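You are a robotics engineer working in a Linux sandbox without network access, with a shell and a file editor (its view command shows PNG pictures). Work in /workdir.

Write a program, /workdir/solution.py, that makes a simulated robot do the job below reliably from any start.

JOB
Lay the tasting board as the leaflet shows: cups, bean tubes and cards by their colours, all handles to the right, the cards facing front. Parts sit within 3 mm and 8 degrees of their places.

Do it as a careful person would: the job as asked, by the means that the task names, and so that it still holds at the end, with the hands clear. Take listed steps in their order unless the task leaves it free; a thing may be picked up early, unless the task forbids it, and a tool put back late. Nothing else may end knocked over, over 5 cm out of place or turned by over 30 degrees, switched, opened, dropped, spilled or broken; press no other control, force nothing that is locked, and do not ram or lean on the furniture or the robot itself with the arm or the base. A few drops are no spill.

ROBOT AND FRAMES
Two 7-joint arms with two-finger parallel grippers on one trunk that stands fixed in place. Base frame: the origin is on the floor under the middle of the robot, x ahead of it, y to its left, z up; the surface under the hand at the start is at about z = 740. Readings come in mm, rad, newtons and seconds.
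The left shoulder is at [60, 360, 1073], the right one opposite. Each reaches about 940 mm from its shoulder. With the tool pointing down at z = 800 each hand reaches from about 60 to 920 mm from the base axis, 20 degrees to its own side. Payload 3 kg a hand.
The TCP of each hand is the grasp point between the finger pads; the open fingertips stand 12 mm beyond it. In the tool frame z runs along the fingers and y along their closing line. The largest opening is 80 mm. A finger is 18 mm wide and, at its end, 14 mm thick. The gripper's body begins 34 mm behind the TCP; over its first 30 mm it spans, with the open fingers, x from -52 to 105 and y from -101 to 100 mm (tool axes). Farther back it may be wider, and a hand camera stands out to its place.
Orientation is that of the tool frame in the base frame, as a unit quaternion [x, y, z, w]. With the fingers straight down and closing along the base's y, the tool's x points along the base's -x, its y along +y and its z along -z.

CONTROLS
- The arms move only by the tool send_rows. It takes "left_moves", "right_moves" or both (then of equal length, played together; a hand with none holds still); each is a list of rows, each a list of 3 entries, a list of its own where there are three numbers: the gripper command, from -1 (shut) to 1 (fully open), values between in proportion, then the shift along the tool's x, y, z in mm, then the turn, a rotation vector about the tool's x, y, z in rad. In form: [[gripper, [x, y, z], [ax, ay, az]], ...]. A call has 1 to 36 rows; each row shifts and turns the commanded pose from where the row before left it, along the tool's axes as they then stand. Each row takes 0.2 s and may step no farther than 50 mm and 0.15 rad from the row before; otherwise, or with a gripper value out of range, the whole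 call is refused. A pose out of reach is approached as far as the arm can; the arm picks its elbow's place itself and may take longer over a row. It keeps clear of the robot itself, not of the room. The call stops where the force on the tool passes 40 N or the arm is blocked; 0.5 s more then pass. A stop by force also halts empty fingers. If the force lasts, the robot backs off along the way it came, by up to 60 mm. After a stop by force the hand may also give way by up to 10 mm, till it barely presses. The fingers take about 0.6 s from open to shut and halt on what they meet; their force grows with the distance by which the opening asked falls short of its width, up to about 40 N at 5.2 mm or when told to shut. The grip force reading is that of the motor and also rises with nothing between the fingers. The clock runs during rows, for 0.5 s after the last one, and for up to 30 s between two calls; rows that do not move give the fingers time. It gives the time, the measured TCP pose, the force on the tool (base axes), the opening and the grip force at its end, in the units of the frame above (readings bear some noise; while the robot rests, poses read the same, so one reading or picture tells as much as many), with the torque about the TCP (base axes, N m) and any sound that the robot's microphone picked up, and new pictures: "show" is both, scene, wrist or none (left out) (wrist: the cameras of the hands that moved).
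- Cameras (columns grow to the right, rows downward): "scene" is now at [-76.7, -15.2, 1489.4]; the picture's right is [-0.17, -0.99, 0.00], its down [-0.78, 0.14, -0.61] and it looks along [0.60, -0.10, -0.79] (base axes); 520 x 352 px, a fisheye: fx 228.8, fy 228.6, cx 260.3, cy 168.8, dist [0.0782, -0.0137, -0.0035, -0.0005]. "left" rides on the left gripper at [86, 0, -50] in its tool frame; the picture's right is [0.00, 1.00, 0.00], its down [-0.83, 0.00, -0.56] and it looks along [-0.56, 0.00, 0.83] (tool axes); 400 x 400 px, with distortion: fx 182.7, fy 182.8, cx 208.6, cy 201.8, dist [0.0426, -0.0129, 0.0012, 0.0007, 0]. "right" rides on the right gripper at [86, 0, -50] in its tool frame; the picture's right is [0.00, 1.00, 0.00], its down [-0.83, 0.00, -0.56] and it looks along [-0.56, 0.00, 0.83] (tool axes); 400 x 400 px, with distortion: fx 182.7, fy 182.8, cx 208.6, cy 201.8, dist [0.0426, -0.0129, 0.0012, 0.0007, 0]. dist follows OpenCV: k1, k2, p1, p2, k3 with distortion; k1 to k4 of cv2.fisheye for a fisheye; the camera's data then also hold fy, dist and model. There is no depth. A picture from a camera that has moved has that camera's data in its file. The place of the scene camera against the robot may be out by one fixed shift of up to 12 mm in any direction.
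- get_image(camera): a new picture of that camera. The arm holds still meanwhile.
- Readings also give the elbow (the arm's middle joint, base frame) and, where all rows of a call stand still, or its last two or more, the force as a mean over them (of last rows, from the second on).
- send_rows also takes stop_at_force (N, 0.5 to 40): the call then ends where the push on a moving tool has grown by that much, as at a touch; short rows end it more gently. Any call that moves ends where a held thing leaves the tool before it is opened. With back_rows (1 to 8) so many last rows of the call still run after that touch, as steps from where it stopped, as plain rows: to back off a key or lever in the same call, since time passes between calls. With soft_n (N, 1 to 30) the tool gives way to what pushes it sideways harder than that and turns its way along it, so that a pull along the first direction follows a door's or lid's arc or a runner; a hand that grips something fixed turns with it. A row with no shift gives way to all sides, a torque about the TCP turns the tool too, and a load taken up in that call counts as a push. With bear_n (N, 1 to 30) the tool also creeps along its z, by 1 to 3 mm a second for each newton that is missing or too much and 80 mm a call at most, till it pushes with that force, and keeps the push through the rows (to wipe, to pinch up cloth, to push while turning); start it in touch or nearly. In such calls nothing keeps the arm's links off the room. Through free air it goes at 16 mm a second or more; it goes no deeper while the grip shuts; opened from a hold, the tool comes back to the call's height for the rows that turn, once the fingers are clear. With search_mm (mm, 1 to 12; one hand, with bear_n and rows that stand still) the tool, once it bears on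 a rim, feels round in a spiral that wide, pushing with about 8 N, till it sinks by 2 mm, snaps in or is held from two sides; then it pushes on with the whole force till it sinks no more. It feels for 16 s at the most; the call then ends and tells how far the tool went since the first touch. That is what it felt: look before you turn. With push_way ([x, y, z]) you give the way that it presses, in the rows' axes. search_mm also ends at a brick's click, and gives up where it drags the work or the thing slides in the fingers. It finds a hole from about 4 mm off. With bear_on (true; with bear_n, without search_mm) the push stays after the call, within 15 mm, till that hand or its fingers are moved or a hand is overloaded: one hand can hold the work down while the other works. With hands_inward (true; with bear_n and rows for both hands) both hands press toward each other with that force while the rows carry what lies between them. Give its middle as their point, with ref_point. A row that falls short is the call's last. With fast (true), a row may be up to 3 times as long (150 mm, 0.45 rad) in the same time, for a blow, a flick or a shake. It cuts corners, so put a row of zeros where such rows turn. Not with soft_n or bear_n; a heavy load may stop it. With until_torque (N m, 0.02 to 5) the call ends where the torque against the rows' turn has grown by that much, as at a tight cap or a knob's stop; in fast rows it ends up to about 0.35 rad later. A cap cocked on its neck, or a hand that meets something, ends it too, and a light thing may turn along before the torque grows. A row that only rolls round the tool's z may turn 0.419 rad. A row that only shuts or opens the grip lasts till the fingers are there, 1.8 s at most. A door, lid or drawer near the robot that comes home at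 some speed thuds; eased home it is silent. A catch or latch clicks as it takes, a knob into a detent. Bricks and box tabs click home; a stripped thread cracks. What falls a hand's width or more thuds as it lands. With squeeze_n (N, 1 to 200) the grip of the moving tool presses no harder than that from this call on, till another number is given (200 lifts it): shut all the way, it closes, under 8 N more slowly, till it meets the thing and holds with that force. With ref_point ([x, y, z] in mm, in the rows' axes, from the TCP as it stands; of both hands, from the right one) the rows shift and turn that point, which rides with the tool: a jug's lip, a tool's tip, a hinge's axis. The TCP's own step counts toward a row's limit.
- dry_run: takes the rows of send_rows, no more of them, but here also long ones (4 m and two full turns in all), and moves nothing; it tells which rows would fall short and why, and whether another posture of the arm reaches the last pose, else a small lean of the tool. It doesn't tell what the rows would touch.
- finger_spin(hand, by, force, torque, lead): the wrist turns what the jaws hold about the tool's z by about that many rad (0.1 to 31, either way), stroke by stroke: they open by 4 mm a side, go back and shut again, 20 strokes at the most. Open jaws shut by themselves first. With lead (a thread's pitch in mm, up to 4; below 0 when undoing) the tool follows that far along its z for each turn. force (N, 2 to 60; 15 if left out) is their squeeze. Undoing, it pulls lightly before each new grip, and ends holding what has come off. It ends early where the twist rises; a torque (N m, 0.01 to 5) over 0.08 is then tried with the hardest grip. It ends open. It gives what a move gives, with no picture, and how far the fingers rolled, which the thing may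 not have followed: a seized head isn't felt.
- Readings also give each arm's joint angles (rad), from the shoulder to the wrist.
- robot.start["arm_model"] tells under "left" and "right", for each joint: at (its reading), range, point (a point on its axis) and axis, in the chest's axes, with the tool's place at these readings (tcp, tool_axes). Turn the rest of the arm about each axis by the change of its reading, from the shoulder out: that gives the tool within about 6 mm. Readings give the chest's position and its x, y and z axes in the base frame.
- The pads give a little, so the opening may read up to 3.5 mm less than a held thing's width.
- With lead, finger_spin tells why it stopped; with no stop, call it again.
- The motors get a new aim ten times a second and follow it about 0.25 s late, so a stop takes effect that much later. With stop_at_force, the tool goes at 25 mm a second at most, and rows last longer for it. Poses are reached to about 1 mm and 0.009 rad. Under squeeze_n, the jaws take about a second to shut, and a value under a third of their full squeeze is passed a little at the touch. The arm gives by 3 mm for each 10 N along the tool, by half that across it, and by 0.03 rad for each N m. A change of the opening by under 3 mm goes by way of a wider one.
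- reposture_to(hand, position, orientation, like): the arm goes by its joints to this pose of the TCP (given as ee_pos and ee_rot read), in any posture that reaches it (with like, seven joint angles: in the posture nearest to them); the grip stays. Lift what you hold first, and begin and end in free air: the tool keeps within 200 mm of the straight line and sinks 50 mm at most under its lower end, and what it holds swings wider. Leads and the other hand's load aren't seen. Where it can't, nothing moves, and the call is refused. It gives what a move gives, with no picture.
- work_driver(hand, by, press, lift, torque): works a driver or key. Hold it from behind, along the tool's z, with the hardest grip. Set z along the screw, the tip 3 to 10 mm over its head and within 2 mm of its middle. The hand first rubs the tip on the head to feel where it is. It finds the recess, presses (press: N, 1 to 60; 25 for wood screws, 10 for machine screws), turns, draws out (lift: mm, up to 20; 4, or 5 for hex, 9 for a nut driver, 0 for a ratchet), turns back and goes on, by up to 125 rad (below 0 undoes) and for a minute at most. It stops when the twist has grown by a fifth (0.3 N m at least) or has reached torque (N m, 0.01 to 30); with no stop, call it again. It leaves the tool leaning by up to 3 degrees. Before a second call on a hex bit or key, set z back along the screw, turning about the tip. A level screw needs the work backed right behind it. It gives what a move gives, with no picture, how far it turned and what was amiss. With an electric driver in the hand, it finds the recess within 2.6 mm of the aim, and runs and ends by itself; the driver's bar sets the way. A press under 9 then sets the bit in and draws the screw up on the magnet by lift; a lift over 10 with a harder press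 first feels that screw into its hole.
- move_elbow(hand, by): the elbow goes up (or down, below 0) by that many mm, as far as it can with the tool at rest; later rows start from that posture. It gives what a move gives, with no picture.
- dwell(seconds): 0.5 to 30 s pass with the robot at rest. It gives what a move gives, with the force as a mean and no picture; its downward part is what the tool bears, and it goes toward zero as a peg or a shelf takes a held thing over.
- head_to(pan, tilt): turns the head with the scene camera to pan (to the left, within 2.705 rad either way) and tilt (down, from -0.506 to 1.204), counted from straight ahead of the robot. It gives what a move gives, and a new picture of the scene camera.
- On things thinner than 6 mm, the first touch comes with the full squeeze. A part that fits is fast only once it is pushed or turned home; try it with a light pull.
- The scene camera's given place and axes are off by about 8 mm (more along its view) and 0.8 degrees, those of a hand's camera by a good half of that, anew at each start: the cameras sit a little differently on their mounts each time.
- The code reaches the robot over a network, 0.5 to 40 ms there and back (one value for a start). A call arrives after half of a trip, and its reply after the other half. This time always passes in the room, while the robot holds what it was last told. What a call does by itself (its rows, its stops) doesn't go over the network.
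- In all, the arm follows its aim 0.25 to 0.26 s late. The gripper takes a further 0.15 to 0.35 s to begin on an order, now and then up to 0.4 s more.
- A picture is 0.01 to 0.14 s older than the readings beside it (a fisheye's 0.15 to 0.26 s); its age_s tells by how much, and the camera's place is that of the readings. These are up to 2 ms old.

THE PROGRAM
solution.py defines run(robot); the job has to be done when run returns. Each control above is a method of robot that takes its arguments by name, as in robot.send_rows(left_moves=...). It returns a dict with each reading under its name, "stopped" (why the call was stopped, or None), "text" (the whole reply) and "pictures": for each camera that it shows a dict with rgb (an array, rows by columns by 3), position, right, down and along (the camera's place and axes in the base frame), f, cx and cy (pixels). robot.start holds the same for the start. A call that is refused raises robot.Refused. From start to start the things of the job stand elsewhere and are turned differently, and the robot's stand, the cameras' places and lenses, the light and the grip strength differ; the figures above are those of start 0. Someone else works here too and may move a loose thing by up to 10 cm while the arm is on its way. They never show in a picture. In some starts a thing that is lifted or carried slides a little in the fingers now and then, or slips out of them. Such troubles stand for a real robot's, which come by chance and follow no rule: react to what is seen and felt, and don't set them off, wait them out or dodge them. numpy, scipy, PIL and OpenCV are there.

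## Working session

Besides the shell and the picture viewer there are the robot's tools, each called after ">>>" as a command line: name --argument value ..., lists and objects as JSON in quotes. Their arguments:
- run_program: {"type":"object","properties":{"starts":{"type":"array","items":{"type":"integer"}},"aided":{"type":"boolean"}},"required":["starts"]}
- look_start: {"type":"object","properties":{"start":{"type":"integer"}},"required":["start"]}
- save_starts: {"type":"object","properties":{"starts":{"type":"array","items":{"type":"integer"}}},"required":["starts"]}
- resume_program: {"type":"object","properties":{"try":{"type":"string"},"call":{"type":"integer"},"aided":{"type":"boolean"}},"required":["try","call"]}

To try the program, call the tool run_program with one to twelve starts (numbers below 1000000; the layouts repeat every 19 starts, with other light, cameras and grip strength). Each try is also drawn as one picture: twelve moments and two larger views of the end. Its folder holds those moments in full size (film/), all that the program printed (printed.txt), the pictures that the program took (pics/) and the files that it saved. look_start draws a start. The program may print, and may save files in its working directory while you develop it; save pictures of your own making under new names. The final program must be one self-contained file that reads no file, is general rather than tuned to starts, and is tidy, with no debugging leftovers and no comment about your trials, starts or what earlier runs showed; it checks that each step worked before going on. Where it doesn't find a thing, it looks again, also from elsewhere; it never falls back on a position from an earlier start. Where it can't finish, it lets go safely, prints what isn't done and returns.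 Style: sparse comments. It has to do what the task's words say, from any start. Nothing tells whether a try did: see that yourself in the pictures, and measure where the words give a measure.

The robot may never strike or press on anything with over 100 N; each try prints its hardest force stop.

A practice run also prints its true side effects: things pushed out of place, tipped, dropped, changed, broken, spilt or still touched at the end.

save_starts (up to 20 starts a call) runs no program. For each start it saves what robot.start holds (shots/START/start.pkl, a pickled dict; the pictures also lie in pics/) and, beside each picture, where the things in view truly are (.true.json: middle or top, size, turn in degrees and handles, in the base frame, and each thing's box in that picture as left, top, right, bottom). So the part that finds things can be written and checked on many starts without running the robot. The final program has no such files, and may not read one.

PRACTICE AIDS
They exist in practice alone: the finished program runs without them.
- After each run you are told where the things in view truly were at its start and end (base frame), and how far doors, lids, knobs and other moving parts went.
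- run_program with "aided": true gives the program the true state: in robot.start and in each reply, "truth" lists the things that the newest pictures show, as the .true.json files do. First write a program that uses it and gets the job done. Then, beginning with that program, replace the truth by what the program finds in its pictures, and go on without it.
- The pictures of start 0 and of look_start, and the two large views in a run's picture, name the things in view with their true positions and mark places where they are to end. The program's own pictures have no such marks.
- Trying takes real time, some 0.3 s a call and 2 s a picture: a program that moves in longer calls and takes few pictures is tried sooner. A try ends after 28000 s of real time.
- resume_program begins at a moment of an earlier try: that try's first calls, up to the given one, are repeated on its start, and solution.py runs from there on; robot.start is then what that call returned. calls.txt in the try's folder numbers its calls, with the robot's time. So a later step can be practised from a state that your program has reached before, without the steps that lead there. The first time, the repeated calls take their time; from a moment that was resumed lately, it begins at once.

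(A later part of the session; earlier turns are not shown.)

```bash
cd /workdir && cat src/e_find.py src/f_scene.py
```

```text
# ---------------------------------------------------------------- edge models of the parts

# An edge shows against the background only, also on a near face, from any side, or where the cup does not hide it.
# A patch tests the paint of a face.
OUTLINE, CREASE, CLEAR, HANDLE, PATCH = range(5)


def mesh_edges(rings, modes, painted, step):
    """Rows of middle, vector, left and right face normal, mode, left and right paint for a stack of rings."""
    rings = np.asarray(rings, float)
    around, up = np.roll(rings, -1, 1) - rings, np.diff(rings, axis=0)
    normals = unit(np.cross(around[:-1] + around[1:], up))
    rows = []

    def add(start, vector, stride, *rest):
        count = max(round(norm(vector) / stride), 1)
        rows.extend(np.hstack([start + vector * (k + 0.5) / count, vector / count, *rest]) for k in range(count))

    for i, j in np.ndindex(normals.shape[:2]):
        if normals[i, j - 1] @ normals[i, j] < 0.9999:
            add(rings[i, j], up[i, j], 1.5 * step, normals[i, j - 1], normals[i, j], OUTLINE, painted[i], painted[i])
        if i:
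            add(rings[i, j], around[i, j], step, normals[i, j], normals[i - 1, j], modes[i], painted[i], painted[i - 1])
    return np.array(rows)


def lathe(profile, step, squash=1.0, x=0.0):
    """The profile lists radius, height, the ring's mode and whether the band above it is painted."""
    profile = [(1, profile[0][1], OUTLINE, 0)] + profile + [(1, profile[-1][1], OUTLINE, 0)]
    count = int(np.clip(2 * np.pi * max(p[0] for p in profile) / step, 8, 36))
    rings = [ring(r / np.cos(np.pi / count) ** 0.7, z, count) * [1, squash, 1] + [x, 0, 0] for r, z, _, _ in profile]
    return mesh_edges(rings, [p[2] for p in profile], [p[3] for p in profile], step)


def rod(path, mode, paint, step):
    """The path lists x, z, half the width and half the thickness."""
    path = np.array(path, float)
    ways = unit(np.gradient(path[:, :2], axis=0))
    c, s, _ = ring(1, 0, 6 if step > 8 else 10).T
    rings = [np.c_[x + dz * t * c, w * s, z - dx * t * c] for (x, z, w, t), (dx, dz) in zip(path, ways)]
    edges = mesh_edges(rings, [OUTLINE] * len(path), [paint] * len(path), step)
    edges[:, 12] = mode
    return edges


def patches(points, vector, normal, painted):
    return np.array([[*p, *vector, *normal, *normal, PATCH, painted, 0] for p in points])


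def frame(half, low, high, y):
    return [(-half, y, low), (-half, y, high), (half, y, high), (half, y, low)]


def edge_model(kind, step):
    if kind == "card":
        rings = [frame(1, 30, 32, -1), frame(26, 23.4, 56.5, -1), frame(29.8, 0, 62, -1),
                 frame(29.8, 0, 62, 1), frame(1, 30, 32, 1)]
        label = grid([-18, 0, 18], [0], [30, 40, 52])
        pieces = [mesh_edges(rings, [OUTLINE, CREASE, OUTLINE, OUTLINE], [0, 1, 1, 1], step),
                  patches(label, (0, 0, 12), (0, -1, -0.35), 0), patches(label, (0, 0, 12), (0, 1, -0.35), 1)]
    elif kind == "tube":
        pieces = [lathe([(11.4, 0, OUTLINE, 0), (10.85, 46, CREASE, 1), (10.85, 74.85, CREASE, 0),
                         (9.4, 85.85, CREASE, 0)], step)]
    elif kind == "glass":
        pieces = [lathe([(19.6, 0, CLEAR, 0), (23.7, 72.3, CLEAR, 0), (21.3, 72.3, CLEAR, 0)], step)]
    elif kind == "dish":
        pieces = [lathe([(21.5, 0, OUTLINE, 0), (23, 20, OUTLINE, 0), (25, 41.2, OUTLINE, 0), (23.5, 43.2, OUTLINE, 0),
                         (21.6, 41.7, CREASE, 0)], step)]
    elif kind == "cup":
        a = np.radians(spaced(-115, 115, 6 * step))
        handle = np.c_[32 + 8.8 * np.cos(a), 36 + 9.6 * np.sin(a), np.full((len(a), 2), (3.15, 3.6))]
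        pieces = [lathe([(15.7, 0, OUTLINE, 1), (18.5, 7, OUTLINE, 1), (22.7, 20, OUTLINE, 1), (25.2, 34, OUTLINE, 1),
                         (28.2, 51.5, OUTLINE, 1), (26.7, 53, OUTLINE, 1), (24.5, 52.2, CREASE, 0)], step),
                  rod(handle, HANDLE, 1, step)]
    elif kind == "spoon":
        handle = [(-19.7, 3.5, 2.3, 1), (37.3, 2.7, 4.3, 1), (45.9, 2.7, 2.85, 1), (46.9, 2.7, 0.3, 0.3)]
        pieces = [lathe([(6.5, 1.6, OUTLINE, 0), (13.5, 6.05, CREASE, 0)], step, 0.675, -32.9),
                  rod(handle, OUTLINE, 0, step),
                  patches(grid([-33, 0, 15, 28, 40], [0], [3]), (0, 6, 0), (0, 0, 1), 1)]
    else:
        # A spoon's back looks narrower, for its sides mirror the ground.
        handle = [(-19.7, 1.1, 1.7, 1), (37.3, 1.7, 4, 1), (45.6, 1.7, 2.85, 1), (46.6, 1.7, 0.3, 0.3)]
        pieces = [lathe([(5.5, -0.4, OUTLINE, 0), (11.2, 4.8, OUTLINE, 0)], step, 0.53, -34),
                  rod(handle, OUTLINE, 0, step),
                  patches(grid([-33, 0, 15, 28, 40], [0], [1]), (0, 6, 0), (0, 0, -1), 1)]
    return np.concatenate(pieces).astype(np.float32)


FINE = {kind: edge_model(kind, 4) for kind in ORDER + ("spoon's back",)}
COARSE = {kind: edge_model(kind, 7 if "spoon" in kind else 12) for kind in FINE}
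TYPICAL_SCORE = {"card": 0.6, "tube": 0.52, "glass": 0.38, "dish": 0.26, "cup": 0.64, "spoon": 0.25}
CLEAR_MATCH, FAIR_MATCH, FAINT_MATCH = 0.8, 0.58, 0.38    # as shares of the typical score

# The leaflet leans back from its lower edge; its outline and its dark picture of the laid board mark it.
LEAFLET_LEAN = turn(x=-30)
LEAFLET_EDGES = np.concatenate([
    mesh_edges(apply(LEAFLET_LEAN @ shift(x), np.array([frame(1, low + 20, low + 22, 0), frame(half, low, high, 0),
                                                       frame(half + 1, low - 1, high + 1, 0)])),
               [OUTLINE, CREASE], [0, 0], 12)
    for x, half, low, high in ((0, 210, 0, 297), (134.5, 60.5, 13, 76), (0, 67.5, 93, 181))]).astype(np.float32)
LEAFLET_SURFACE = apply(LEAFLET_LEAN, grid(spaced(-212, 212, 12), [0], spaced(0, 300, 12)))


# ---------------------------------------------------------------- finding parts in pictures

def edges_of(kind, pose, models=FINE):
    return models["spoon's back" if is_face_down(kind, pose) else kind]


def behind_cup(points, eyes):
    rays = points + unit(eyes[:, None] - points) * np.array([6, 14, 22, 32])[:, None, None, None]
    return ((rays[..., 2] < HEIGHT["cup"]) & (np.hypot(rays[..., 0], rays[..., 1]) < radius("cup", rays[..., 2]))).any(0)


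def evidence(view, edges, colour, poses, level):
    """For each pose, the support that the view gives to its edges, and their length in pixels."""
    M = (inv(view.camera) @ poses).astype(np.float32)
    eye = -np.einsum("nij,ni->nj", M[:, :3, :3], M[:, :3, 3])
    left, right = (eye @ n.T > (n * edges[:, :3]).sum(1) for n in (edges[:, 6:9], edges[:, 9:12]))
    mode = edges[:, 12]
    shown = (left ^ right) | (left & ((mode == CREASE) | (mode == PATCH))) | (mode == CLEAR)
    shown[:, mode == HANDLE] &= ~behind_cup(edges[mode == HANDLE, :3], eye)
    i, j = np.nonzero(shown)
    M, rows = M[i, :3], edges[j]
    points = np.einsum("nij,nj->in", M[:, :, :3], rows[:, :3]) + M[:, :, 3].T
    uv = view.lens(*points)
    along = 8 * (view.lens(*(points + np.einsum("nij,nj->in", M[:, :, :3], rows[:, 3:6]) / 8)) - uv)
    length = np.hypot(*along.T) + 1e-6
    c, s = along.T / length
    doubled = c * c - s * s, 2 * c * s
    ridge = unpacked(sample(view.ridges[level], uv))
    support, penalty = -ridge[:, 0] * doubled[0] - ridge[:, 1] * doubled[1], 0
    length *= view.sees(uv)
    is_patch = rows[:, 12] == PATCH
    if colour:
        aside = np.c_[s, -c] * (1.2 + 0.5 * level)
        one, other = (unpacked(sample(view.paints[colour], at)) for at in (uv + aside, uv - aside))
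        if colour in COLUMNS:
            support = 0.6 * (support + (rows[:, 13] * left[i, j] - rows[:, 14] * right[i, j]) * (one - other))
        penalty = np.bincount(i, 0.5 * is_patch * length * np.abs((one + other) / 2 - rows[:, 13]), len(poses))

    def balanced(weights):
        """A sum in which the prevailing direction counts less, so that straight lines alone match badly."""
        total, u, v = (np.bincount(i, weights * ~is_patch * k, len(poses)) for k in (1, *doubled))
        return total - 0.75 * np.hypot(u, v)

    return balanced(support * length) - penalty, balanced(length)


def score(edges, colour, poses, views, level=0):
    def mean_support(some):
        batches = np.array_split(poses, len(poses) * len(some) // 60000 + 1)
        support, length = sum(np.hstack([evidence(view, some, colour, batch, level) for batch in batches])
                              for view in views)
        return support / (length + 40)

    if colour != "pale":
        return mean_support(edges)
    # A spoon's bowl and handle both have to be there.
    halves = mean_support(edges[edges[:, 0] < -19]), mean_support(edges[edges[:, 0] >= -19])
    return 0.75 * np.minimum(*halves) + 0.25 * np.maximum(*halves)


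def refine(edges, colour, pose, views, pivot, spread, levels=(2, 2, 1, 1, 1, 0, 0, 0, 0), **options):
    """The best pose nearby, and its score; the spread gives the shifts and turns to try along the pivot's axes."""
    def nudged(x):
        return pivot @ shift(*x.T[:3]) @ turn(*x.T[3:]) @ inv(pivot) @ pose

    pose = nudged(maximise(lambda x, level: score(edges, colour, nudged(x), views, level), spread, levels, **options))
    return pose, score(edges, colour, pose[None], views)[0]


def fit(part, pose, views, spread, pivot=None, hidden=-9.0, **options):
    """Refines a pose of the part, by default about its middle and along level axes; also returns the match."""
    if pivot is None:
        pivot = shift(*(pose @ middle(part.kind))[:3, 3]) @ turn(z=np.degrees(np.arctan2(-pose[0, 1], pose[1, 1])))
    edges = edges_of(part.kind, pose)
    edges = edges[apply(pose, edges[:, :3])[:, 2] > lowest(part.kind, pose) + hidden]
    pose, value = refine(edges, part.paint, pose, views, pivot, spread, **options)
    return pose, value / TYPICAL_SCORE[part.kind]


def is_edge_on(part, pose, view):
    return part.kind == "card" and abs(unit(view.camera[:3, 3] - (pose @ middle("card"))[:3, 3]) @ pose[:3, 1]) < 0.2


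def fit_load(part, held, view, downs):
    """The pose in the tool frame of a held part, which may have slid along one of the ways and swung between the pads."""
    if is_edge_on(part, view.tool @ held, view):
        return held
    pads = view.tool @ shift(z=3)
    pose, match = fit(part, view.tool @ held, [view], (0.7, 0.5, 0.5, 0, 1, 0), pads, levels=(1, 1, 0, 0), prior=0.02)
    slides = np.unique(np.outer(spaced(0, 3 if part.kind == "spoon" else 30, 1.5), downs).reshape(-1, 3).round(), axis=0)
    tries = pads @ (shift(*slides.T)[:, None] @ turn(y=spaced(-24, 24, 2))).reshape(-1, 4, 4) @ shift(z=-3) @ held
    best = tries[score(edges_of(part.kind, pose), part.paint, tries, [view], 2).argmax()]
    slid, better = fit(part, best, [view], (0.8, 0.5, 1, 0, 1.5, 0), pads, levels=(2, 1, 1, 0, 0), prior=0.015)
    if better > max(match + 0.15, FAINT_MATCH):
        return inv(view.tool) @ slid
    return inv(view.tool) @ pose if match > CLEAR_MATCH else held


def best_views(views, centre, count, size=35):
    """The nearest views that show most of a ball round the centre."""
    ball = centre + size * np.r_[ring(1, 0, 8), np.eye(3)[2:], np.zeros((1, 3))]
    shares = [view.sees(view.project(ball)).mean() for view in views]
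    merits = [share ** 2 / norm(view.camera[:3, 3] - centre) for view, share in zip(views, shares)]
    return [views[i] for i in np.argsort(merits)[::-1][:count] if shares[i] >= 0.5 and merits[i] > 1 / 1100]


def sweep(edges, colour, attitudes, spots, views, keep):
    """The most promising poses, well apart, among all attitudes at all spots."""
    found, values = [], []
    tiles = np.unique(spots[:, :2] // 64, axis=0, return_inverse=True)[1].ravel()
    for tile in range(tiles.max(initial=-1) + 1):
        here = spots[tiles == tile]
        near = best_views(views, here.mean(0) + (0, 0, 20), 5, 50)
        if len(near) < 2:
            continue
        poses = (shift(*here.T)[:, None] @ attitudes).reshape(-1, 4, 4)
        for some, share in ((near[:2], 12), (near, 8)):
            value = score(edges, colour, poses, some, 2)
            order = np.argsort(-value)[:len(poses) // share + 12]
            poses, value = poses[order], value[order]
        found += list(poses)
        values += list(value)
    kept = []
    for T in (found[i] for i in np.argsort(values)[::-1]):
        if len(kept) == keep:
            break
        if all(gap(T, other) > 14 or (T[:3, :3] * other[:3, :3]).sum() < 2.5 for other in kept):
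            kept.append(T)
    return kept


def find_leaflet(views, behind):
    """The leaflet's pose, looked for round the given one, and its score."""
    tries = behind @ shift(*grid(spaced(-200, 200, 5), spaced(-70, 130, 4)).T)
    tries = (tries[:, None] @ turn(z=spaced(-15, 15, 3))).reshape(-1, 4, 4)
    near = best_views(views, behind[:3, 3] + (30, 0, 50), 6, 120)
    value = score(LEAFLET_EDGES[::4], None, tries, near[:3], 2)
    return best_of(refine(LEAFLET_EDGES, None, T, near, T, (4, 4, 2, 0, 0, 1.5)) for T in tries[np.argsort(-value)[:6]])


# ---------------------------------------------------------------- what is known of the table

def attitudes(kind, has_fallen):
    if kind == "spoon":
        return turn(z=np.arange(0, 360, 3)) @ (FALLEN[kind][0] if has_fallen else np.eye(4)) @ shift(32.5)
    step = 12 if has_fallen else {"card": 15, "cup": 60}.get(kind, 360)
    poses = FALLEN[kind] + LEANING_CARD * (kind == "card") if has_fallen else [np.eye(4)]
    return np.concatenate([turn(z=np.arange(0, 360, step)) @ T for T in poses])


def spin_spread(kind, pose, degrees):
    return 0 if kind in SPINS_FREELY and lean(pose) < 5 else degrees


def look_alikes(kind, pose):
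    """Poses that are easily mistaken for this one."""
    if kind == "spoon":
        aside, yaw = grid(spaced(-3, 3, 1), spaced(-15, 15, 1)).T
        return pose @ shift(-32, aside) @ turn(z=yaw) @ shift(32)
    if kind == "card":
        about, roll = grid((0, 180), range(0, 360, 90)).T
        return pose @ middle(kind) @ turn(z=about) @ turn(y=roll) @ inv(middle(kind))
    pivot = shift(*(pose @ (shift(z=60) if kind == "tube" else middle(kind)))[:3, 3])
    turns = turn(z=np.array([0, 180]))
    if kind == "tube" and lean(pose) > 30:
        rise, pitch = grid(spaced(-4, 8, 2), spaced(-24, 24, 2)).T
        pitched = turn(*np.outer(np.cross(pose[:3, 2], (0, 0, 1)), pitch))
        turns = (turns[:, None] @ shift(z=rise) @ pitched).reshape(-1, 4, 4)
    return pivot @ turns @ inv(pivot) @ pose


def label_on_top(views, colour, pose):
    """1 where a card's front shows its label above a painted band, -1 where it is the other way round, 0 for its back."""
    facing = [view for view in views if unit(view.camera[:3, 3] - pose[:3, 3]) @ pose[:3, 1] < -0.25]
    points = apply(pose, grid((-20, -14, 14, 20), [-1], (19, 44)))
    return overlay(facing, lambda view: view.paint(colour), points)[0] @ np.tile((0.25, -0.25), 4) if facing else 0.0


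def hollowness(views, pose):
    """Above zero where a spoon's hollow side is up: its rim is bright, and its gleam seems to float above the bowl."""
    above, below = (max(agreement(views, apply(pose, BOWL + (0, 0, z))) for z in levels)
                    for levels in ((6, 8, 10), (2, 0, -2)))
    rings = apply(pose, RIM_RINGS[:, None] + grid(spaced(-2, 2, 1), spaced(-1, 1, 1), [0])[:, None])
    inner, rim, outer = np.mean([np.log(sample(view.rgb, view.project(rings)).mean(-1) + 8) for view in views], 0)
    return above - below + np.median(rim - (inner + outer) / 2, 1).max() - 0.02


def telltale(kind, pose, views):
    """A factor on the match, for what a true part shows and its look-alikes lack."""
    if kind == "spoon":
        hollow = -hollowness(views, pose @ TURNED_OVER) if is_face_down(kind, pose) else hollowness(views, pose)
        # One spoon's bowl and the next one's handle look like a spoon, but for the neck.
        left, neck, right = np.stack([np.log(sample(view.rgb, view.project(apply(pose, NECK))) + 8) for view in views], 1)
        contrast = np.median(np.minimum(norm(neck - left), norm(neck - right)).mean(0))
        return np.clip(0.9 + 5 * hollow, 0.3, 1.25) * min(contrast / 0.15, 1)
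    if kind == "dish":
        facing = [view for view in views if unit(view.camera[:3, 3] - pose[:3, 3]) @ pose[:3, 2] > 0.5]
        sugar = apply(pose, ring(9, 36, 8))
        return 0.25 + overlay(facing, lambda view: view.paint("brown"), sugar)[0].mean() if facing else 0.6
    return 1.0


class Scene:
    def __init__(self):
        self.board = None
        self.parts = [Part(kind, colour) for kind in COLOURED for colour in COLUMNS]
        self.parts += [Part("dish")] + [Part(kind) for kind in ("glass", "spoon") for _ in COLUMNS]
        self.fixtures = np.zeros((0, 3))                    # points on the leaflet and the cloth
        self.holders = []                                   # points on the empty holders of the tray
        self.missed = []                                    # sightings that could not be taken hold of
        self.ends = np.array([-np.inf, np.inf])             # of the table, along y; a wall may stand there
        self.inside = np.zeros(FLOOR_PLAN.shape[:2])        # distance from the table's edge
        self.bare = np.zeros(FLOOR_PLAN.shape[:2], bool)
        self.open = np.zeros(FLOOR_PLAN.shape[:2], bool)    # where a part can be

    @property
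    def table(self):
        return TABLE_ABOUT if self.board is None else self.board[2, 3] - BOARD_THICK

    def over_board(self, points, margin=0.0):
        local = (points - self.board[:3, 3]) @ self.board[:3, :3]
        return (np.abs(local[..., :2]) < BOARD_HALF + margin).all(-1)

    def seat(self, kind, column):
        x, y, z = SEATS[kind]
        return self.board @ shift(COLUMNS[column] + x, y, z)

    def known(self, without=None):
        return [part for part in self.parts if part.pose is not None and part is not without]

    def obstacles(self, without=None):
        lost = [part.last_seen for part in self.parts if part.pose is None and part.last_seen is not None]
        return np.concatenate([self.fixtures] + self.holders + lost + [part.points() for part in self.known(without)])

    def vacate(self, kind, pose):
        rest = REST_THICK if kind == "spoon" else MAT_THICK
        is_on_tray = not self.over_board(pose[:3, 3]) and abs(pose[2, 3] - self.table - rest) < 3
        if kind in HOLDERS and lean(pose) < 15 and is_on_tray:
            self.holders.append(apply(pose, HOLDERS[kind]))

    def is_phantom(self, kind, pose):
        return sum(other.kind == kind and gap(other.pose, pose) < 12 for other in self.missed) > 2

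    def floats(self, part):
        return lowest(part.kind, part.pose) > self.supports(part.kind, part.pose).max() + 20

    def doubt(self, part):
        self.missed.append(Part(part.kind, pose=part.pose))

    def move_board(self, pose):
        for part in self.known():
            if self.over_board(part.centre()):
                part.pose = pose @ inv(self.board) @ part.pose
        self.board = pose

    def map_table(self, views, leaflet):
        plane = FLOOR_PLAN + (0, 0, self.table)
        bright, warmth = overlay(views, View.brightest, plane)[0] > 0.6, overlay(views, View.warmth, plane)[0]
        wide = ndimage.binary_opening(bright, disc(7)) | self.over_board(plane, 60)
        self.bare = ndimage.binary_opening(bright & (warmth > np.median(warmth[wide]) - 0.16), disc(2))
        top = np.zeros(self.bare.shape, np.uint8)
        cv2.fillConvexPoly(top, cv2.convexHull(cv2.findNonZero(wide.astype(np.uint8))), 1)
        self.inside = CELL * ndimage.distance_transform_edt(top)
        self.ends = plane[cells(self.board[:3, 3])[0], top[cells(self.board[:3, 3])[0]] > 0, 1][[0, -1]]

        # The cloth is the room that looks green from every side, above a wide green patch.
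        def green(view):
            return cv2.dilate(view.paint("green"), disc(2))

        cloth = ndimage.binary_opening(overlay(views, green, plane)[0] > 0.7, disc(12))
        room = (plane[::2, ::2][cloth[::2, ::2]][:, None] + np.outer(spaced(8, 112, 13), [0, 0, 1])).reshape(-1, 3)
        self.fixtures = np.r_[room[overlay(views, green, room)[0] > 0.85], apply(leaflet, LEAFLET_SURFACE)]
        x, y, _ = np.moveaxis(apply(inv(leaflet), plane), -1, 0)
        self.open = (self.inside > 10) & ~ndimage.binary_erosion(cloth, disc(4)) & ~((np.abs(x) < 205) & (y > 0))
        self.open &= ((plane[..., 1:2] - self.ends) * (1, -1)).min(-1) > 70

    def hidden(self, kind, pose):
        """How much of the part's foot may be out of sight in a holder or a seat."""
        if kind == "spoon" or not stands(kind, pose):
            return -9.0
        if self.over_board(pose[:3, 3]):
            return self.board[2, 3] - lowest(kind, pose) - 3
        return 14.0 if kind in ("card", "tube") else -9.0

    def supports(self, kind, pose):
        """The heights of the surfaces on which the part may rest there."""
        off_seat = min(norm((pose - self.seat(kind, column))[:2, 3]) for column in COLUMNS)
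        if off_seat < 6 if kind == "spoon" else off_seat < 4 and stands(kind, pose):
            return self.board[2, 3] + np.array([SEATS[kind][2]])
        if self.over_board((pose @ middle(kind))[:3, 3]):
            return self.board[2, 3] + np.array([0, SEATS[kind][2]])
        return self.table + np.array([0, MAT_THICK, REST_THICK][:2 + (kind == "spoon")])

    def rests(self, kind, pose):
        """The poses near this one in which the part rests on a surface, each with how far it had to be raised."""
        flat = levelled(kind, pose)
        rises = self.supports(kind, flat) - lowest(kind, flat)
        return [(shift(z=rise) @ flat, abs(rise)) for rise in rises if abs(rise) < max(10, np.abs(rises).min() + 1)]

    def measure(self, part, pose, views):
        """The pose near a rough one that several views agree on, and its match."""
        kind, hidden = part.kind, self.hidden(part.kind, pose)
        views = best_views(views, (pose @ middle(kind))[:3, 3], 6)
        if len(views) < 3:
            return pose, 0.0
        spin = spin_spread(kind, levelled(kind, pose), 6)
        is_steady = kind == "spoon" or stands(kind, levelled(kind, pose))
        play = 3 * (kind == "card" and is_steady)
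        pose, match = fit(part, pose, views, (3, 3, 2, play, 0, spin), hidden=hidden, levels=(2, 1, 1, 1, 0), count=100)
        if match < 0.6 * FAINT_MATCH:
            return pose, match
        variants = look_alikes(kind, pose)
        values = score(edges_of(kind, pose), part.paint, variants, views, 0 if kind == "spoon" else 1)
        if kind == "card":
            values += [0.4 * label_on_top(views, part.colour, T) ** 3 + 0.02 * (T * pose)[:3, :3].sum() for T in variants]
        pose = variants[values.argmax()]
        if kind == "cup":
            variants = pose @ turn(z=np.arange(0, 360, 4))
            pose = variants[score(FINE[kind][FINE[kind][:, 12] == HANDLE], part.paint, variants, views, 1).argmax()]

        def rated(start, spread, pivot=None, **options):
            found, value = fit(part, start, views, spread, pivot, hidden, **options)
            return found, value * telltale(kind, found, views)

        sides = (pose, pose @ TURNED_OVER)[:1 + (kind == "spoon")]
        rest, match = best_of(rated(T, (1.2 + rise / 3,) * 2 + (0, play, 0, spin / 2), levels=(2, 1, 1, 0, 0, 0), count=100)
                              for side in sides for T, rise in self.rests(kind, side))
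        spread = (3, 3, 3, 0 if kind == "spoon" else 8, 8, 0 if kind in SPINS_FREELY else 4)
        propped, better = best_of(rated(side, spread, side @ middle(kind), levels=(2, 2, 1, 1, 1, 0, 0, 0))
                                  for side in sides)
        margin = 0.25 if (is_steady or kind == "card") and is_face_down(kind, propped) == is_face_down(kind, rest) else 0.1
        if better > match + margin and lowest(kind, propped) > self.supports(kind, propped).min() - 2:
            return propped, better
        return rest, match

    def spots(self, part, views, region, turned):
        """Points on the ground where the pictures hint at such a part."""
        region = region & self.open
        for other in self.known():
            if other.kind in PROFILE:
                region = region & (norm(FLOOR_PLAN[..., :2] - other.centre()[:2]) > radius(other.kind, 30) + 4)
        flat, on_board = FLOOR_PLAN + (0, 0, self.table), self.over_board(FLOOR_PLAN)
        covered = region & ~on_board & ndimage.binary_dilation(~self.bare, disc(3))
        rests = (MAT_THICK, REST_THICK) if part.kind == "spoon" else (MAT_THICK,)
        is_upright = lean(turned[0]) < 30
        spots = [flat[region & ~on_board], flat[region & on_board] + (0, 0, BOARD_THICK)]
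        spots = np.concatenate(spots + [flat[covered] + (0, 0, rest) for rest in rests])
        if part.kind == "spoon":
            hint, count = overlay(views, View.glints, spots + (0, 0, 4))
            return (spots[np.argsort(-hint * (count > 1))[:320], None] + grid([-1, 1], [-1, 1], [0])).reshape(-1, 3)
        if part.colour or (part.kind == "dish" and is_upright):
            hint, count = overlay(views, lambda view: view.near_paint(part.colour or "brown"),
                                  spots + (turned[0] @ middle(part.kind))[:3, 3] * (0, 0, 1))
        else:
            hint, count = overlay(views, lambda view: np.ones_like(view.free), spots)
        seats = np.array([self.seat(kind, column)[:3, 3] for kind in ORDER[:5] for column in COLUMNS])
        return np.r_[spots[(hint > 0.5) & (count > 2)], seats[region[cells(seats)] & is_upright]]

    def search(self, part, views, region, wanted):
        """Poses where such a part seems to be, with their matches, best first."""
        found = []
        for has_fallen in (False, True)[:1 + len(FALLEN[part.kind])]:
            turned = attitudes(part.kind, has_fallen)
            edges = edges_of(part.kind, turned[0], COARSE)
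            edges = edges[edges[:, 2] > (14 if part.kind in ("card", "tube") and not has_fallen else -9)]
            rough = sweep(edges, part.paint, turned, self.spots(part, views, region, turned), views, 4 + 4 * wanted)
            rough += [seat for seat in (self.seat(part.kind, column) for column in COLUMNS)
                      if not has_fallen and region[cells(seat[:3, 3])] and part.last_seen is not None]
            results, found = found + [self.measure(part, pose, views) for pose in rough], []
            for pose, match in sorted(results, key=lambda result: -result[1]):
                rivals = self.known() + [Part(part.kind, pose=other) for other, _ in found]
                is_taken = any(collide(Part(part.kind, pose=pose), other) for other in rivals)
                if match > FAINT_MATCH and not is_taken and not self.is_phantom(part.kind, pose):
                    found.append((pose, match))
            if sum(match > CLEAR_MATCH for _, match in found) >= wanted:
                break
        return found


def depth_inside(part, points):
    x, y, z = apply(inv(part.pose), points).T
    if part.kind in PROFILE:
        return np.minimum(radius(part.kind, z) - np.hypot(x, y), np.minimum(z, HEIGHT[part.kind] - z)).max()
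    return 8 - cKDTree(part.points()).query(points)[0].min() if part.kind == "spoon" else 0.0


def collide(a, b):
    """Whether two parts would fill the same room."""
    if norm(a.centre() - b.centre()) > 100:
        return False
    return norm(a.centre() - b.centre()) < 15 or max(depth_inside(a, b.points()), depth_inside(b, a.points())) > 5
```

```bash
cd /workdir && cat src/g_plan.py
```

```text
# ---------------------------------------------------------------- grasps and routes

SLIDE = 24.0    # how far a load may sink in the fingers without touching anything

# To be turned face up, a spoon is stood on its tip and its top is drawn back and down; both in its final frame.
ON_TIP = shift(-56) @ turn(y=-93) @ shift(46.4, 0, -6)
SWIVEL = np.array([(74 * np.sin(a) + 27 * a, 0, 74 * np.cos(a) - 74) for a in np.radians(spaced(0, 42, 3.5))])

PRESS_POINTS = {"spoon": ((2, 0, 2.7), (28, 0, 2.7)), "card": ((0, 0, 31), (0, 0, 15), (0, 0, 47))}


@dataclass
class Grasp:
    tool: np.ndarray        # in the part's frame
    contact: np.ndarray     # the point of the part between the pads
    beyond: float           # how far the fingertips reach past it
    width: float
    cost: float


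def grasps(kind):
    found = []

    def add(contact, yaw, pitch, beyond, width, cost, side=np.eye(4)):
        tool = side @ tool_pose(contact, yaw, pitch) @ shift(z=beyond - 12)
        contact = apply(side, np.array([contact]))[0]
        fingers = clearance(tool, CUP_HANDLE, width + 6)[1] if kind == "cup" else np.inf
        room = min(clearance(tool, SURFACE[kind], width)[0] - 2, fingers)
        if room > 1:
            found.append(Grasp(tool, contact, beyond, width, cost + max(5 / room - 1, 0)))

    if kind == "card":
        for roll, yaw, side in itertools.product(range(0, 360, 90), (90, 270), (-1, 1)):
            rolled, width = middle(kind) @ turn(y=roll) @ inv(middle(kind)), 62.0 if roll % 180 else 60.0
            for pitch in (0, 15, 30, 35, 40, 45, 50, 55, 60)[side > 0:]:
                add((0, 0, 56), yaw, side * pitch, 9, width, bool(roll) + (side * pitch < -35), rolled)
            for z, pitch, beyond in ((37, 90, 1), (30, 90, 1), (34, 60, 4), (34, 75, 4)):
                add((0, 0, z), yaw, side * pitch, beyond, width, 1.0 + (roll == 0) / 2 + (pitch < 90), rolled)
        for yaw, pitch in itertools.product((0, 180), (-30, -15, 0, 15, 30)):
            add((0, 0, 52), yaw, pitch, 9, 2.0, 3.0)
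    elif kind == "spoon":
        for yaw, side in itertools.product((0, 180), (np.eye(4), TURNED_OVER)):
            for x in (-8, 4, 16, 26, 32, 37):
                add((x, 0, 2.2), yaw, 0, 3.3, 7.0, (x / 50) ** 2 + yaw / 600, side)
            add((-32.5, 0, 4.5), yaw, 0, 2.5 if side[2, 2] > 0 else 5.6, 18.0, 2.5, side)
            add((30, 0, 2.2), yaw, 0, 0.8, 7.0, 7.0, side)
        add((21, 0, 6.3), 180, 25, 3.3, 7.0, 1.0, TURNED_OVER)
    else:
        below = {"tube": (22, 13, 40, 62), "glass": (16, 10, 30), "dish": (13, 8), "cup": (11, 6, 22, 32)}[kind]
        for (rank, under), pitch, side, beyond, yaw in itertools.product(
                enumerate(below), (0, 15, 30, 40, 50, 60, 75, 88), (-1, 1), (9, 4), range(0, 360, 15)):
            if pitch or side > 0:
                z = HEIGHT[kind] - under
                add((0, 0, z), yaw, side * pitch, beyond, 2 * radius(kind, z), 0.3 * rank + 0.8 * (beyond < 9))
    return found


def awkwardness(tools):
    """A cost for fingers that do not point down or do not close on the level."""
    tilt, slope = 180 - lean(tools), np.degrees(np.arcsin(np.abs(tools[..., 2, 1]).clip(0, 1)))
    return np.where((tilt > 63) | (slope > 17), np.inf, (tilt / 45) ** 2 + (slope / 12) ** 2)


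def spun(kind, poses):
    return (poses[:, None] @ turn(z=np.arange(0, 360, 15 if kind in SPINS_FREELY else 360))).reshape(-1, 4, 4)


@dataclass
class Plan:
    arm: Arm
    grasp: Grasp
    goal: np.ndarray        # the part's pose when it is let go
    rest: np.ndarray        # and when it has settled
    take_opening: float
    put_opening: float
    cost: float


class Planner:
    def __init__(self, scene, arms):
        self.scene, self.arms = scene, arms
        self.grasps = {kind: grasps(kind) for kind in ORDER}
        self.shunned = {arm: [] for arm in arms}    # tool poses that did not work
        self.blocked = []                           # and those where the fingers met something

    def headroom(self, points):
        scene = self.scene
        ground = np.where(scene.over_board(points, 1.5), BOARD_THICK, MAT_THICK * ~scene.bare[cells(points)])
        return points[..., 2] - scene.table - ground

    def crowding(self, part, pose, grasp, others):
        """A cost for the lack of room round a hand that comes straight down, and the gap for each finger."""
        tool = pose @ grasp.tool
        body, fingers = np.min([clearance(shift(z=up) @ tool, others, grasp.width) for up in (0, 25)], 0)
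        skin = apply(tool, HAND_SKIN)
        body = min(body, self.headroom(skin).min(), ((skin[:, 1:2] - self.scene.ends) * (1, -1)).min() - 25)
        tips = apply(tool, finger_skin(grasp.width + 8))
        at_board = self.scene.over_board(tips, 1.5) | self.scene.over_board(pose[:3, 3], 40)
        low = np.where(at_board, self.headroom(tips), tips[:, 2] - lowest(part.kind, pose)).min()
        is_flat = part.kind == "spoon" or grasp.beyond < 2
        if body < 2 or fingers < 3.5 or low < (-1.5 if is_flat else 0.8):
            return np.inf, 0
        cost = max(14 / body - 1, 0) + max(10 / fingers - 1, 0) + (0 if is_flat else max(3 / low - 1, 0))
        return cost, np.clip(fingers - 2.5, 2.5, 8)

    def effort(self, arm, tools):
        cost = awkwardness(tools) + np.maximum(arm.strain(tools), arm.strain(shift(z=70) @ tools))
        for bad in self.shunned[arm]:
            cost += 6 * ((gap(tools, bad) < 9) & ((tools[..., :3, :3] * bad[:3, :3]).sum((-1, -2)) > 2.85))
        for bad in self.blocked:
            cost += 6 * ((gap(tools @ shift(z=8), bad @ shift(z=8)) < 12) & (np.abs(tools[..., :3, 1] @ bad[:3, 1]) > 0.9))
        return cost + np.maximum(-arm.side * tools[..., 1, 3], 0) / 300

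    def direct(self, part, goals, tolls):
        """The cheapest way for one arm to carry the part to one of the goals, each with its toll, or None."""
        options = [g for g in self.grasps[part.kind] if np.isfinite(awkwardness(part.pose @ g.tool))]
        if not options or not len(goals):
            return None
        tools = np.array([g.tool for g in options])
        take, costs = part.pose @ tools, []
        for arm in self.arms:
            taking, twist = self.effort(arm, take) + np.abs(heading(take @ DOWN)) / 900, arm.twist(take)
            costs.append([taking + self.effort(arm, goal @ tools) + np.abs(twist - arm.twist(goal @ tools)) / 400
                          for goal in goals])
        costs = np.array(costs) + [g.cost for g in options] + (tolls + gap(goals, part.pose) / 300)[:, None]
        others = self.scene.obstacles(without=part)
        rooms, best = {}, None

        def room(pose, grasp):
            key = (pose @ grasp.tool).round(2).tobytes()
            if key not in rooms:
                rooms[key] = self.crowding(part, pose, grasp, others[norm(others - pose[:3, 3]) < 330])
            return rooms[key]

        for a, j, i in zip(*np.unravel_index(np.argsort(costs, None)[:np.isfinite(costs).sum()], costs.shape)):
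            grasp, bound = options[i], np.inf if best is None else best.cost
            if costs[a, j, i] > bound - 0.1:
                break
            first, wide = room(part.pose, grasp)
            if costs[a, j, i] + first < bound:
                second, narrow = room(goals[j], grasp)
                if costs[a, j, i] + first + second < bound:
                    best = Plan(self.arms[a], grasp, goals[j], goals[j], min(grasp.width + 2 * wide, FULL_OPENING),
                                grasp.width + 2 * min(narrow, 4), costs[a, j, i] + first + second)
        return best

    def free_spots(self, part):
        """Upright poses on the bare table, at spots well apart and near the part."""
        scene = self.scene
        room = CELL * ndimage.distance_transform_edt(scene.bare & ~scene.over_board(FLOOR_PLAN))
        spots = FLOOR_PLAN[(room > 44) & (scene.inside > 52) & scene.open] + (0, 0, scene.table)
        spots = spots[cKDTree(scene.obstacles(without=part)[:, :2]).query(spots[:, :2])[0] > 55]
        chosen = []
        while len(spots) and len(chosen) < 10:
            chosen.append(spots[(norm(spots - part.centre()) + norm(spots - scene.board[:3, 3])).argmin()])
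            spots = spots[norm(spots - chosen[-1]) > 70]
        return (shift(*np.reshape(chosen, (-1, 3)).T)[:, None] @ turn(z=np.arange(0, 360, 30))).reshape(-1, 4, 4)

    def halts(self, part, seat):
        """Poses where the part can wait for a better grasp, upright and then lying, and how it is let go to get there."""
        kind, others, release = part.kind, self.scene.obstacles(without=part), np.eye(4)
        if kind == "card":
            sides = np.array([self.scene.board @ turn(z=90 * k) @ shift(along, BOARD_HALF[1 - k % 2] - 8) for k in range(4)
                              for along in spaced(-1, 1, 0.25 + 0.25 * (k % 2)) * (BOARD_HALF[k % 2] - 40)])
            sides = sides[cKDTree(others).query(apply(sides @ FALLEN[kind][0], SURFACE[kind]))[0].min(1) > 8]
            faces = [(1, turn(z=180) @ FALLEN[kind][1]), (-1, FALLEN[kind][0])]
            lying = [(sides @ T, shift(y=up * fall)) for fall in (0, 7, 14)
                     for up, T in faces if up * part.pose[2, 1] > -0.5]
            return [((seat @ turn(z=180))[None], release)] + lying * bool(lean(part.pose) > 45)
        upright = self.free_spots(part)
        lying = upright @ shift(*-part.centre()[:2], -part.points()[:, 2].min()) @ part.pose
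        if is_face_down(kind, part.pose):
            release = ON_TIP
            ends = upright @ shift(*SWIVEL[-1]) @ ON_TIP @ self.grasps[kind][-1].tool
            upright = upright[[min(*clearance(T, others, 20), self.headroom(apply(T, HAND_SKIN)).min()) > 8 for T in ends]]
        return [(upright, release)] + [(lying, np.eye(4))] * bool(lean(part.pose) > 45)

    def onward(self, kind, halts, goals):
        """For each halt, the least effort of going on from there to a goal."""
        tools = np.array([g.tool for g in self.grasps[kind]])
        least = np.full(len(halts), np.inf)
        for arm in self.arms:
            put = np.min([self.effort(arm, goal @ tools) for goal in goals], 0)
            usable = np.isfinite(put)
            least = np.minimum(least, [(self.effort(arm, halt @ tools[usable]) + put[usable]).min(initial=np.inf)
                                       for halt in halts])
        return least

    def plan(self, part, seat, with_halts):
        """The next carry that takes the part to its seat or to a halt on the way, or None."""
        goals, tolls = spun(part.kind, seat[None]), 0.0
        if part.kind == "spoon":
            roll, drop = grid((0, -2, 3, 6), (0, 2, 4)).T
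            goals, tolls = shift(z=2.5 + 0.3 * np.abs(roll) + drop) @ seat @ turn(x=roll), drop / 1.6
        best = self.direct(part, goals, tolls)
        if best is not None:
            best.rest = seat if part.kind == "spoon" else best.goal
        if not with_halts or best is not None and best.cost < 9:
            return best
        start = part.pose
        for halts, release in self.halts(part, seat):
            ahead = self.onward(part.kind, halts, goals)
            for _ in range(8):
                first = self.direct(part, halts @ release, ahead)
                if first is None:
                    break
                part.pose = first.rest = first.goal @ inv(release)
                second = self.direct(part, goals, tolls)
                part.pose = start
                if second is not None:
                    return first if best is None or first.cost + second.cost < best.cost else best
                ahead[(gap(halts, first.rest) < 50) & ((halts[:, :3, :3] * first.rest[:3, :3]).sum((1, 2)) > 2.4)] = np.inf
            if best is not None:
                break
            goals, tolls = np.r_[goals, halts @ release], 0.0
        return best

    def aside(self, part):
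        """A carry that takes the part out of the way as it stands or lies, or None."""
        if part.kind == "card" and lean(part.pose) < 45:
            return None
        halts, _ = self.halts(part, part.pose)[-1]
        return self.direct(part, halts[gap(halts, part.pose) > 120], 0.0)

    def handy(self, part, pose):
        """The grasps that an arm could make in that pose if the other parts were not there."""
        options = self.grasps[part.kind]
        efforts = np.min([self.effort(arm, pose @ np.array([g.tool for g in options])) for arm in self.arms], 0)
        return [grasp for grasp, effort in zip(options, efforts)
                if effort < 6 and np.isfinite(self.crowding(part, pose, grasp, self.scene.fixtures)[0])]

    def blockers(self, part):
        """The fewest parts that have to make way for a grasp of this one."""
        near = [other for other in self.scene.known(part) if gap(other.pose, part.pose) < 220]
        groups = [[other for other in near if np.isinf(self.crowding(part, part.pose, grasp, other.points())[0])]
                  for grasp in self.handy(part, part.pose)]
        return min(groups, key=lambda group: sum({"card": 99, "tube": 2}.get(other.kind, 1) for other in group), default=[])

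    def press(self, part, goal):
        """The arm and tool pose with which shut fingertips can draw a flat part to the goal, or None."""
        others, options = self.scene.obstacles(without=part), []
        for (rank, point), yaw, arm in itertools.product(enumerate(PRESS_POINTS[part.kind]), (90, 270, 0, 180), self.arms):
            top = apply(part.pose, np.array([point]))[0] + (0, 0, 13.3)
            tool = tool_pose(top, np.degrees(np.arctan2(part.pose[1, 0], part.pose[0, 0])) + yaw)
            way = np.array([blend(part.pose, goal, share) @ inv(part.pose) @ tool for share in (0, 0.5, 1)])
            if min(min(clearance(T, others, 0)) for T in way) > 2 and self.headroom(apply(way, finger_skin(4))).min() > -1:
                options.append((self.effort(arm, way).max() + rank + (yaw % 180 == 0), arm, tool))
        cost, *best = min(options, key=lambda option: option[0], default=[np.inf])
        return best if np.isfinite(cost) else None

    def open_ground(self, part):
        """The nearest pose to which a flat part can be drawn and where it can be gripped, or None."""
        if part.kind not in PRESS_POINTS or np.ptp(part.points()[:, 2]) > 30:
            return None
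        others = self.scene.obstacles(without=part)
        tree = cKDTree(others)
        for way in np.concatenate([ring(distance, 0, 16) for distance in (20, 40, 65, 100)]):
            path = apply(shift(*np.outer(spaced(0, 1, 0.1), way).T), part.points())
            snags = (self.headroom(path) < -2).sum(1) + (tree.query(path)[0] < 4).sum(1)
            goal = shift(*way) @ part.pose
            if (snags.max() <= snags[0] and self.scene.inside[cells(path[-1])].min() > 12 and self.press(part, goal)
                    and any(self.crowding(part, goal, grasp, others)[0] < 1 for grasp in self.handy(part, goal))):
                return goal
        return None

    def route(self, arm, goal):
        """Legs, each a list of rows, that take the hand over everything to the goal or to a safe height above it.

        A load is kept low and away from the table's edge, in case it slips.
        """
        scene, loaded = self.scene, arm.load is not None
        low = loaded and len(scene.known()) == len(scene.parts)
        heights = np.full(FLOOR_PLAN.shape[:2], scene.table + (BOARD_THICK if low else 100), np.float32)
        points = scene.obstacles(without=arm.load)
        np.maximum.at(heights, cells(points), points[:, 2])
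        heights = cv2.dilate(heights, disc(3 if loaded else 5)) + (SLIDE if loaded else 12)
        body = np.r_[HAND_SKIN, finger_skin(arm.width() if loaded else FULL_OPENING)]
        if loaded:
            body = np.r_[body, apply(arm.held, SURFACE[arm.load.kind])]

        start, end = arm.unwound(arm.aim, goal)
        s = np.linspace(0, 1, int(max(norm((end - start)[:2]) / 10, norm((end - start)[3:]) / 5, 12)))
        line = start + np.outer(s, end - start)
        body = apply(wound(line), body)
        bends = np.sin(np.pi * np.outer(s, (1, 2, 3)))

        def bent(x):
            aside = bends @ x.reshape(-1, 3, 2)
            lift = np.array([(heights[cells(body[..., :2] + one[:, None])] - body[..., 2]).max(-1).clip(0)
                             for one in aside])
            z = line[:, 2] + ndimage.maximum_filter1d(lift, 3, mode="nearest")
            z = np.minimum(np.maximum.accumulate(z, 1), np.maximum.accumulate(z[:, ::-1], 1)[:, ::-1])
            return np.dstack([line[:, :2] + aside, z, np.broadcast_to(line[:, 3:], z.shape + (3,))])

        def value(x, _):
            paths = bent(x)
            toll = 1 + np.minimum(arm.strain(wound(paths)), 30) + (paths[..., 2] - line[:, 2]) / (12 if loaded else 80)
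            if loaded:
                toll += np.maximum(1 - scene.inside[cells(paths)] / 110, 0) * 8
            return -(toll[:, 1:] * (norm(np.diff(paths[..., :2], axis=1)) + 2)).sum(1) / 300

        size = min(norm((end - start)[:2]) / 4 + 15, 70)
        path = bent(maximise(value, size * np.repeat((1, 0.6, 0.4), 2), range(5 if loaded else 2), 80))[0]
        step = 20 if loaded else 44
        rise = paced(np.array([start, path[0]]), step) if path[0, 2] > start[2] + 0.5 else []
        first, *others = (paced(leg, step) for leg in arm.legs(path))
        return [rise + first] + others
```

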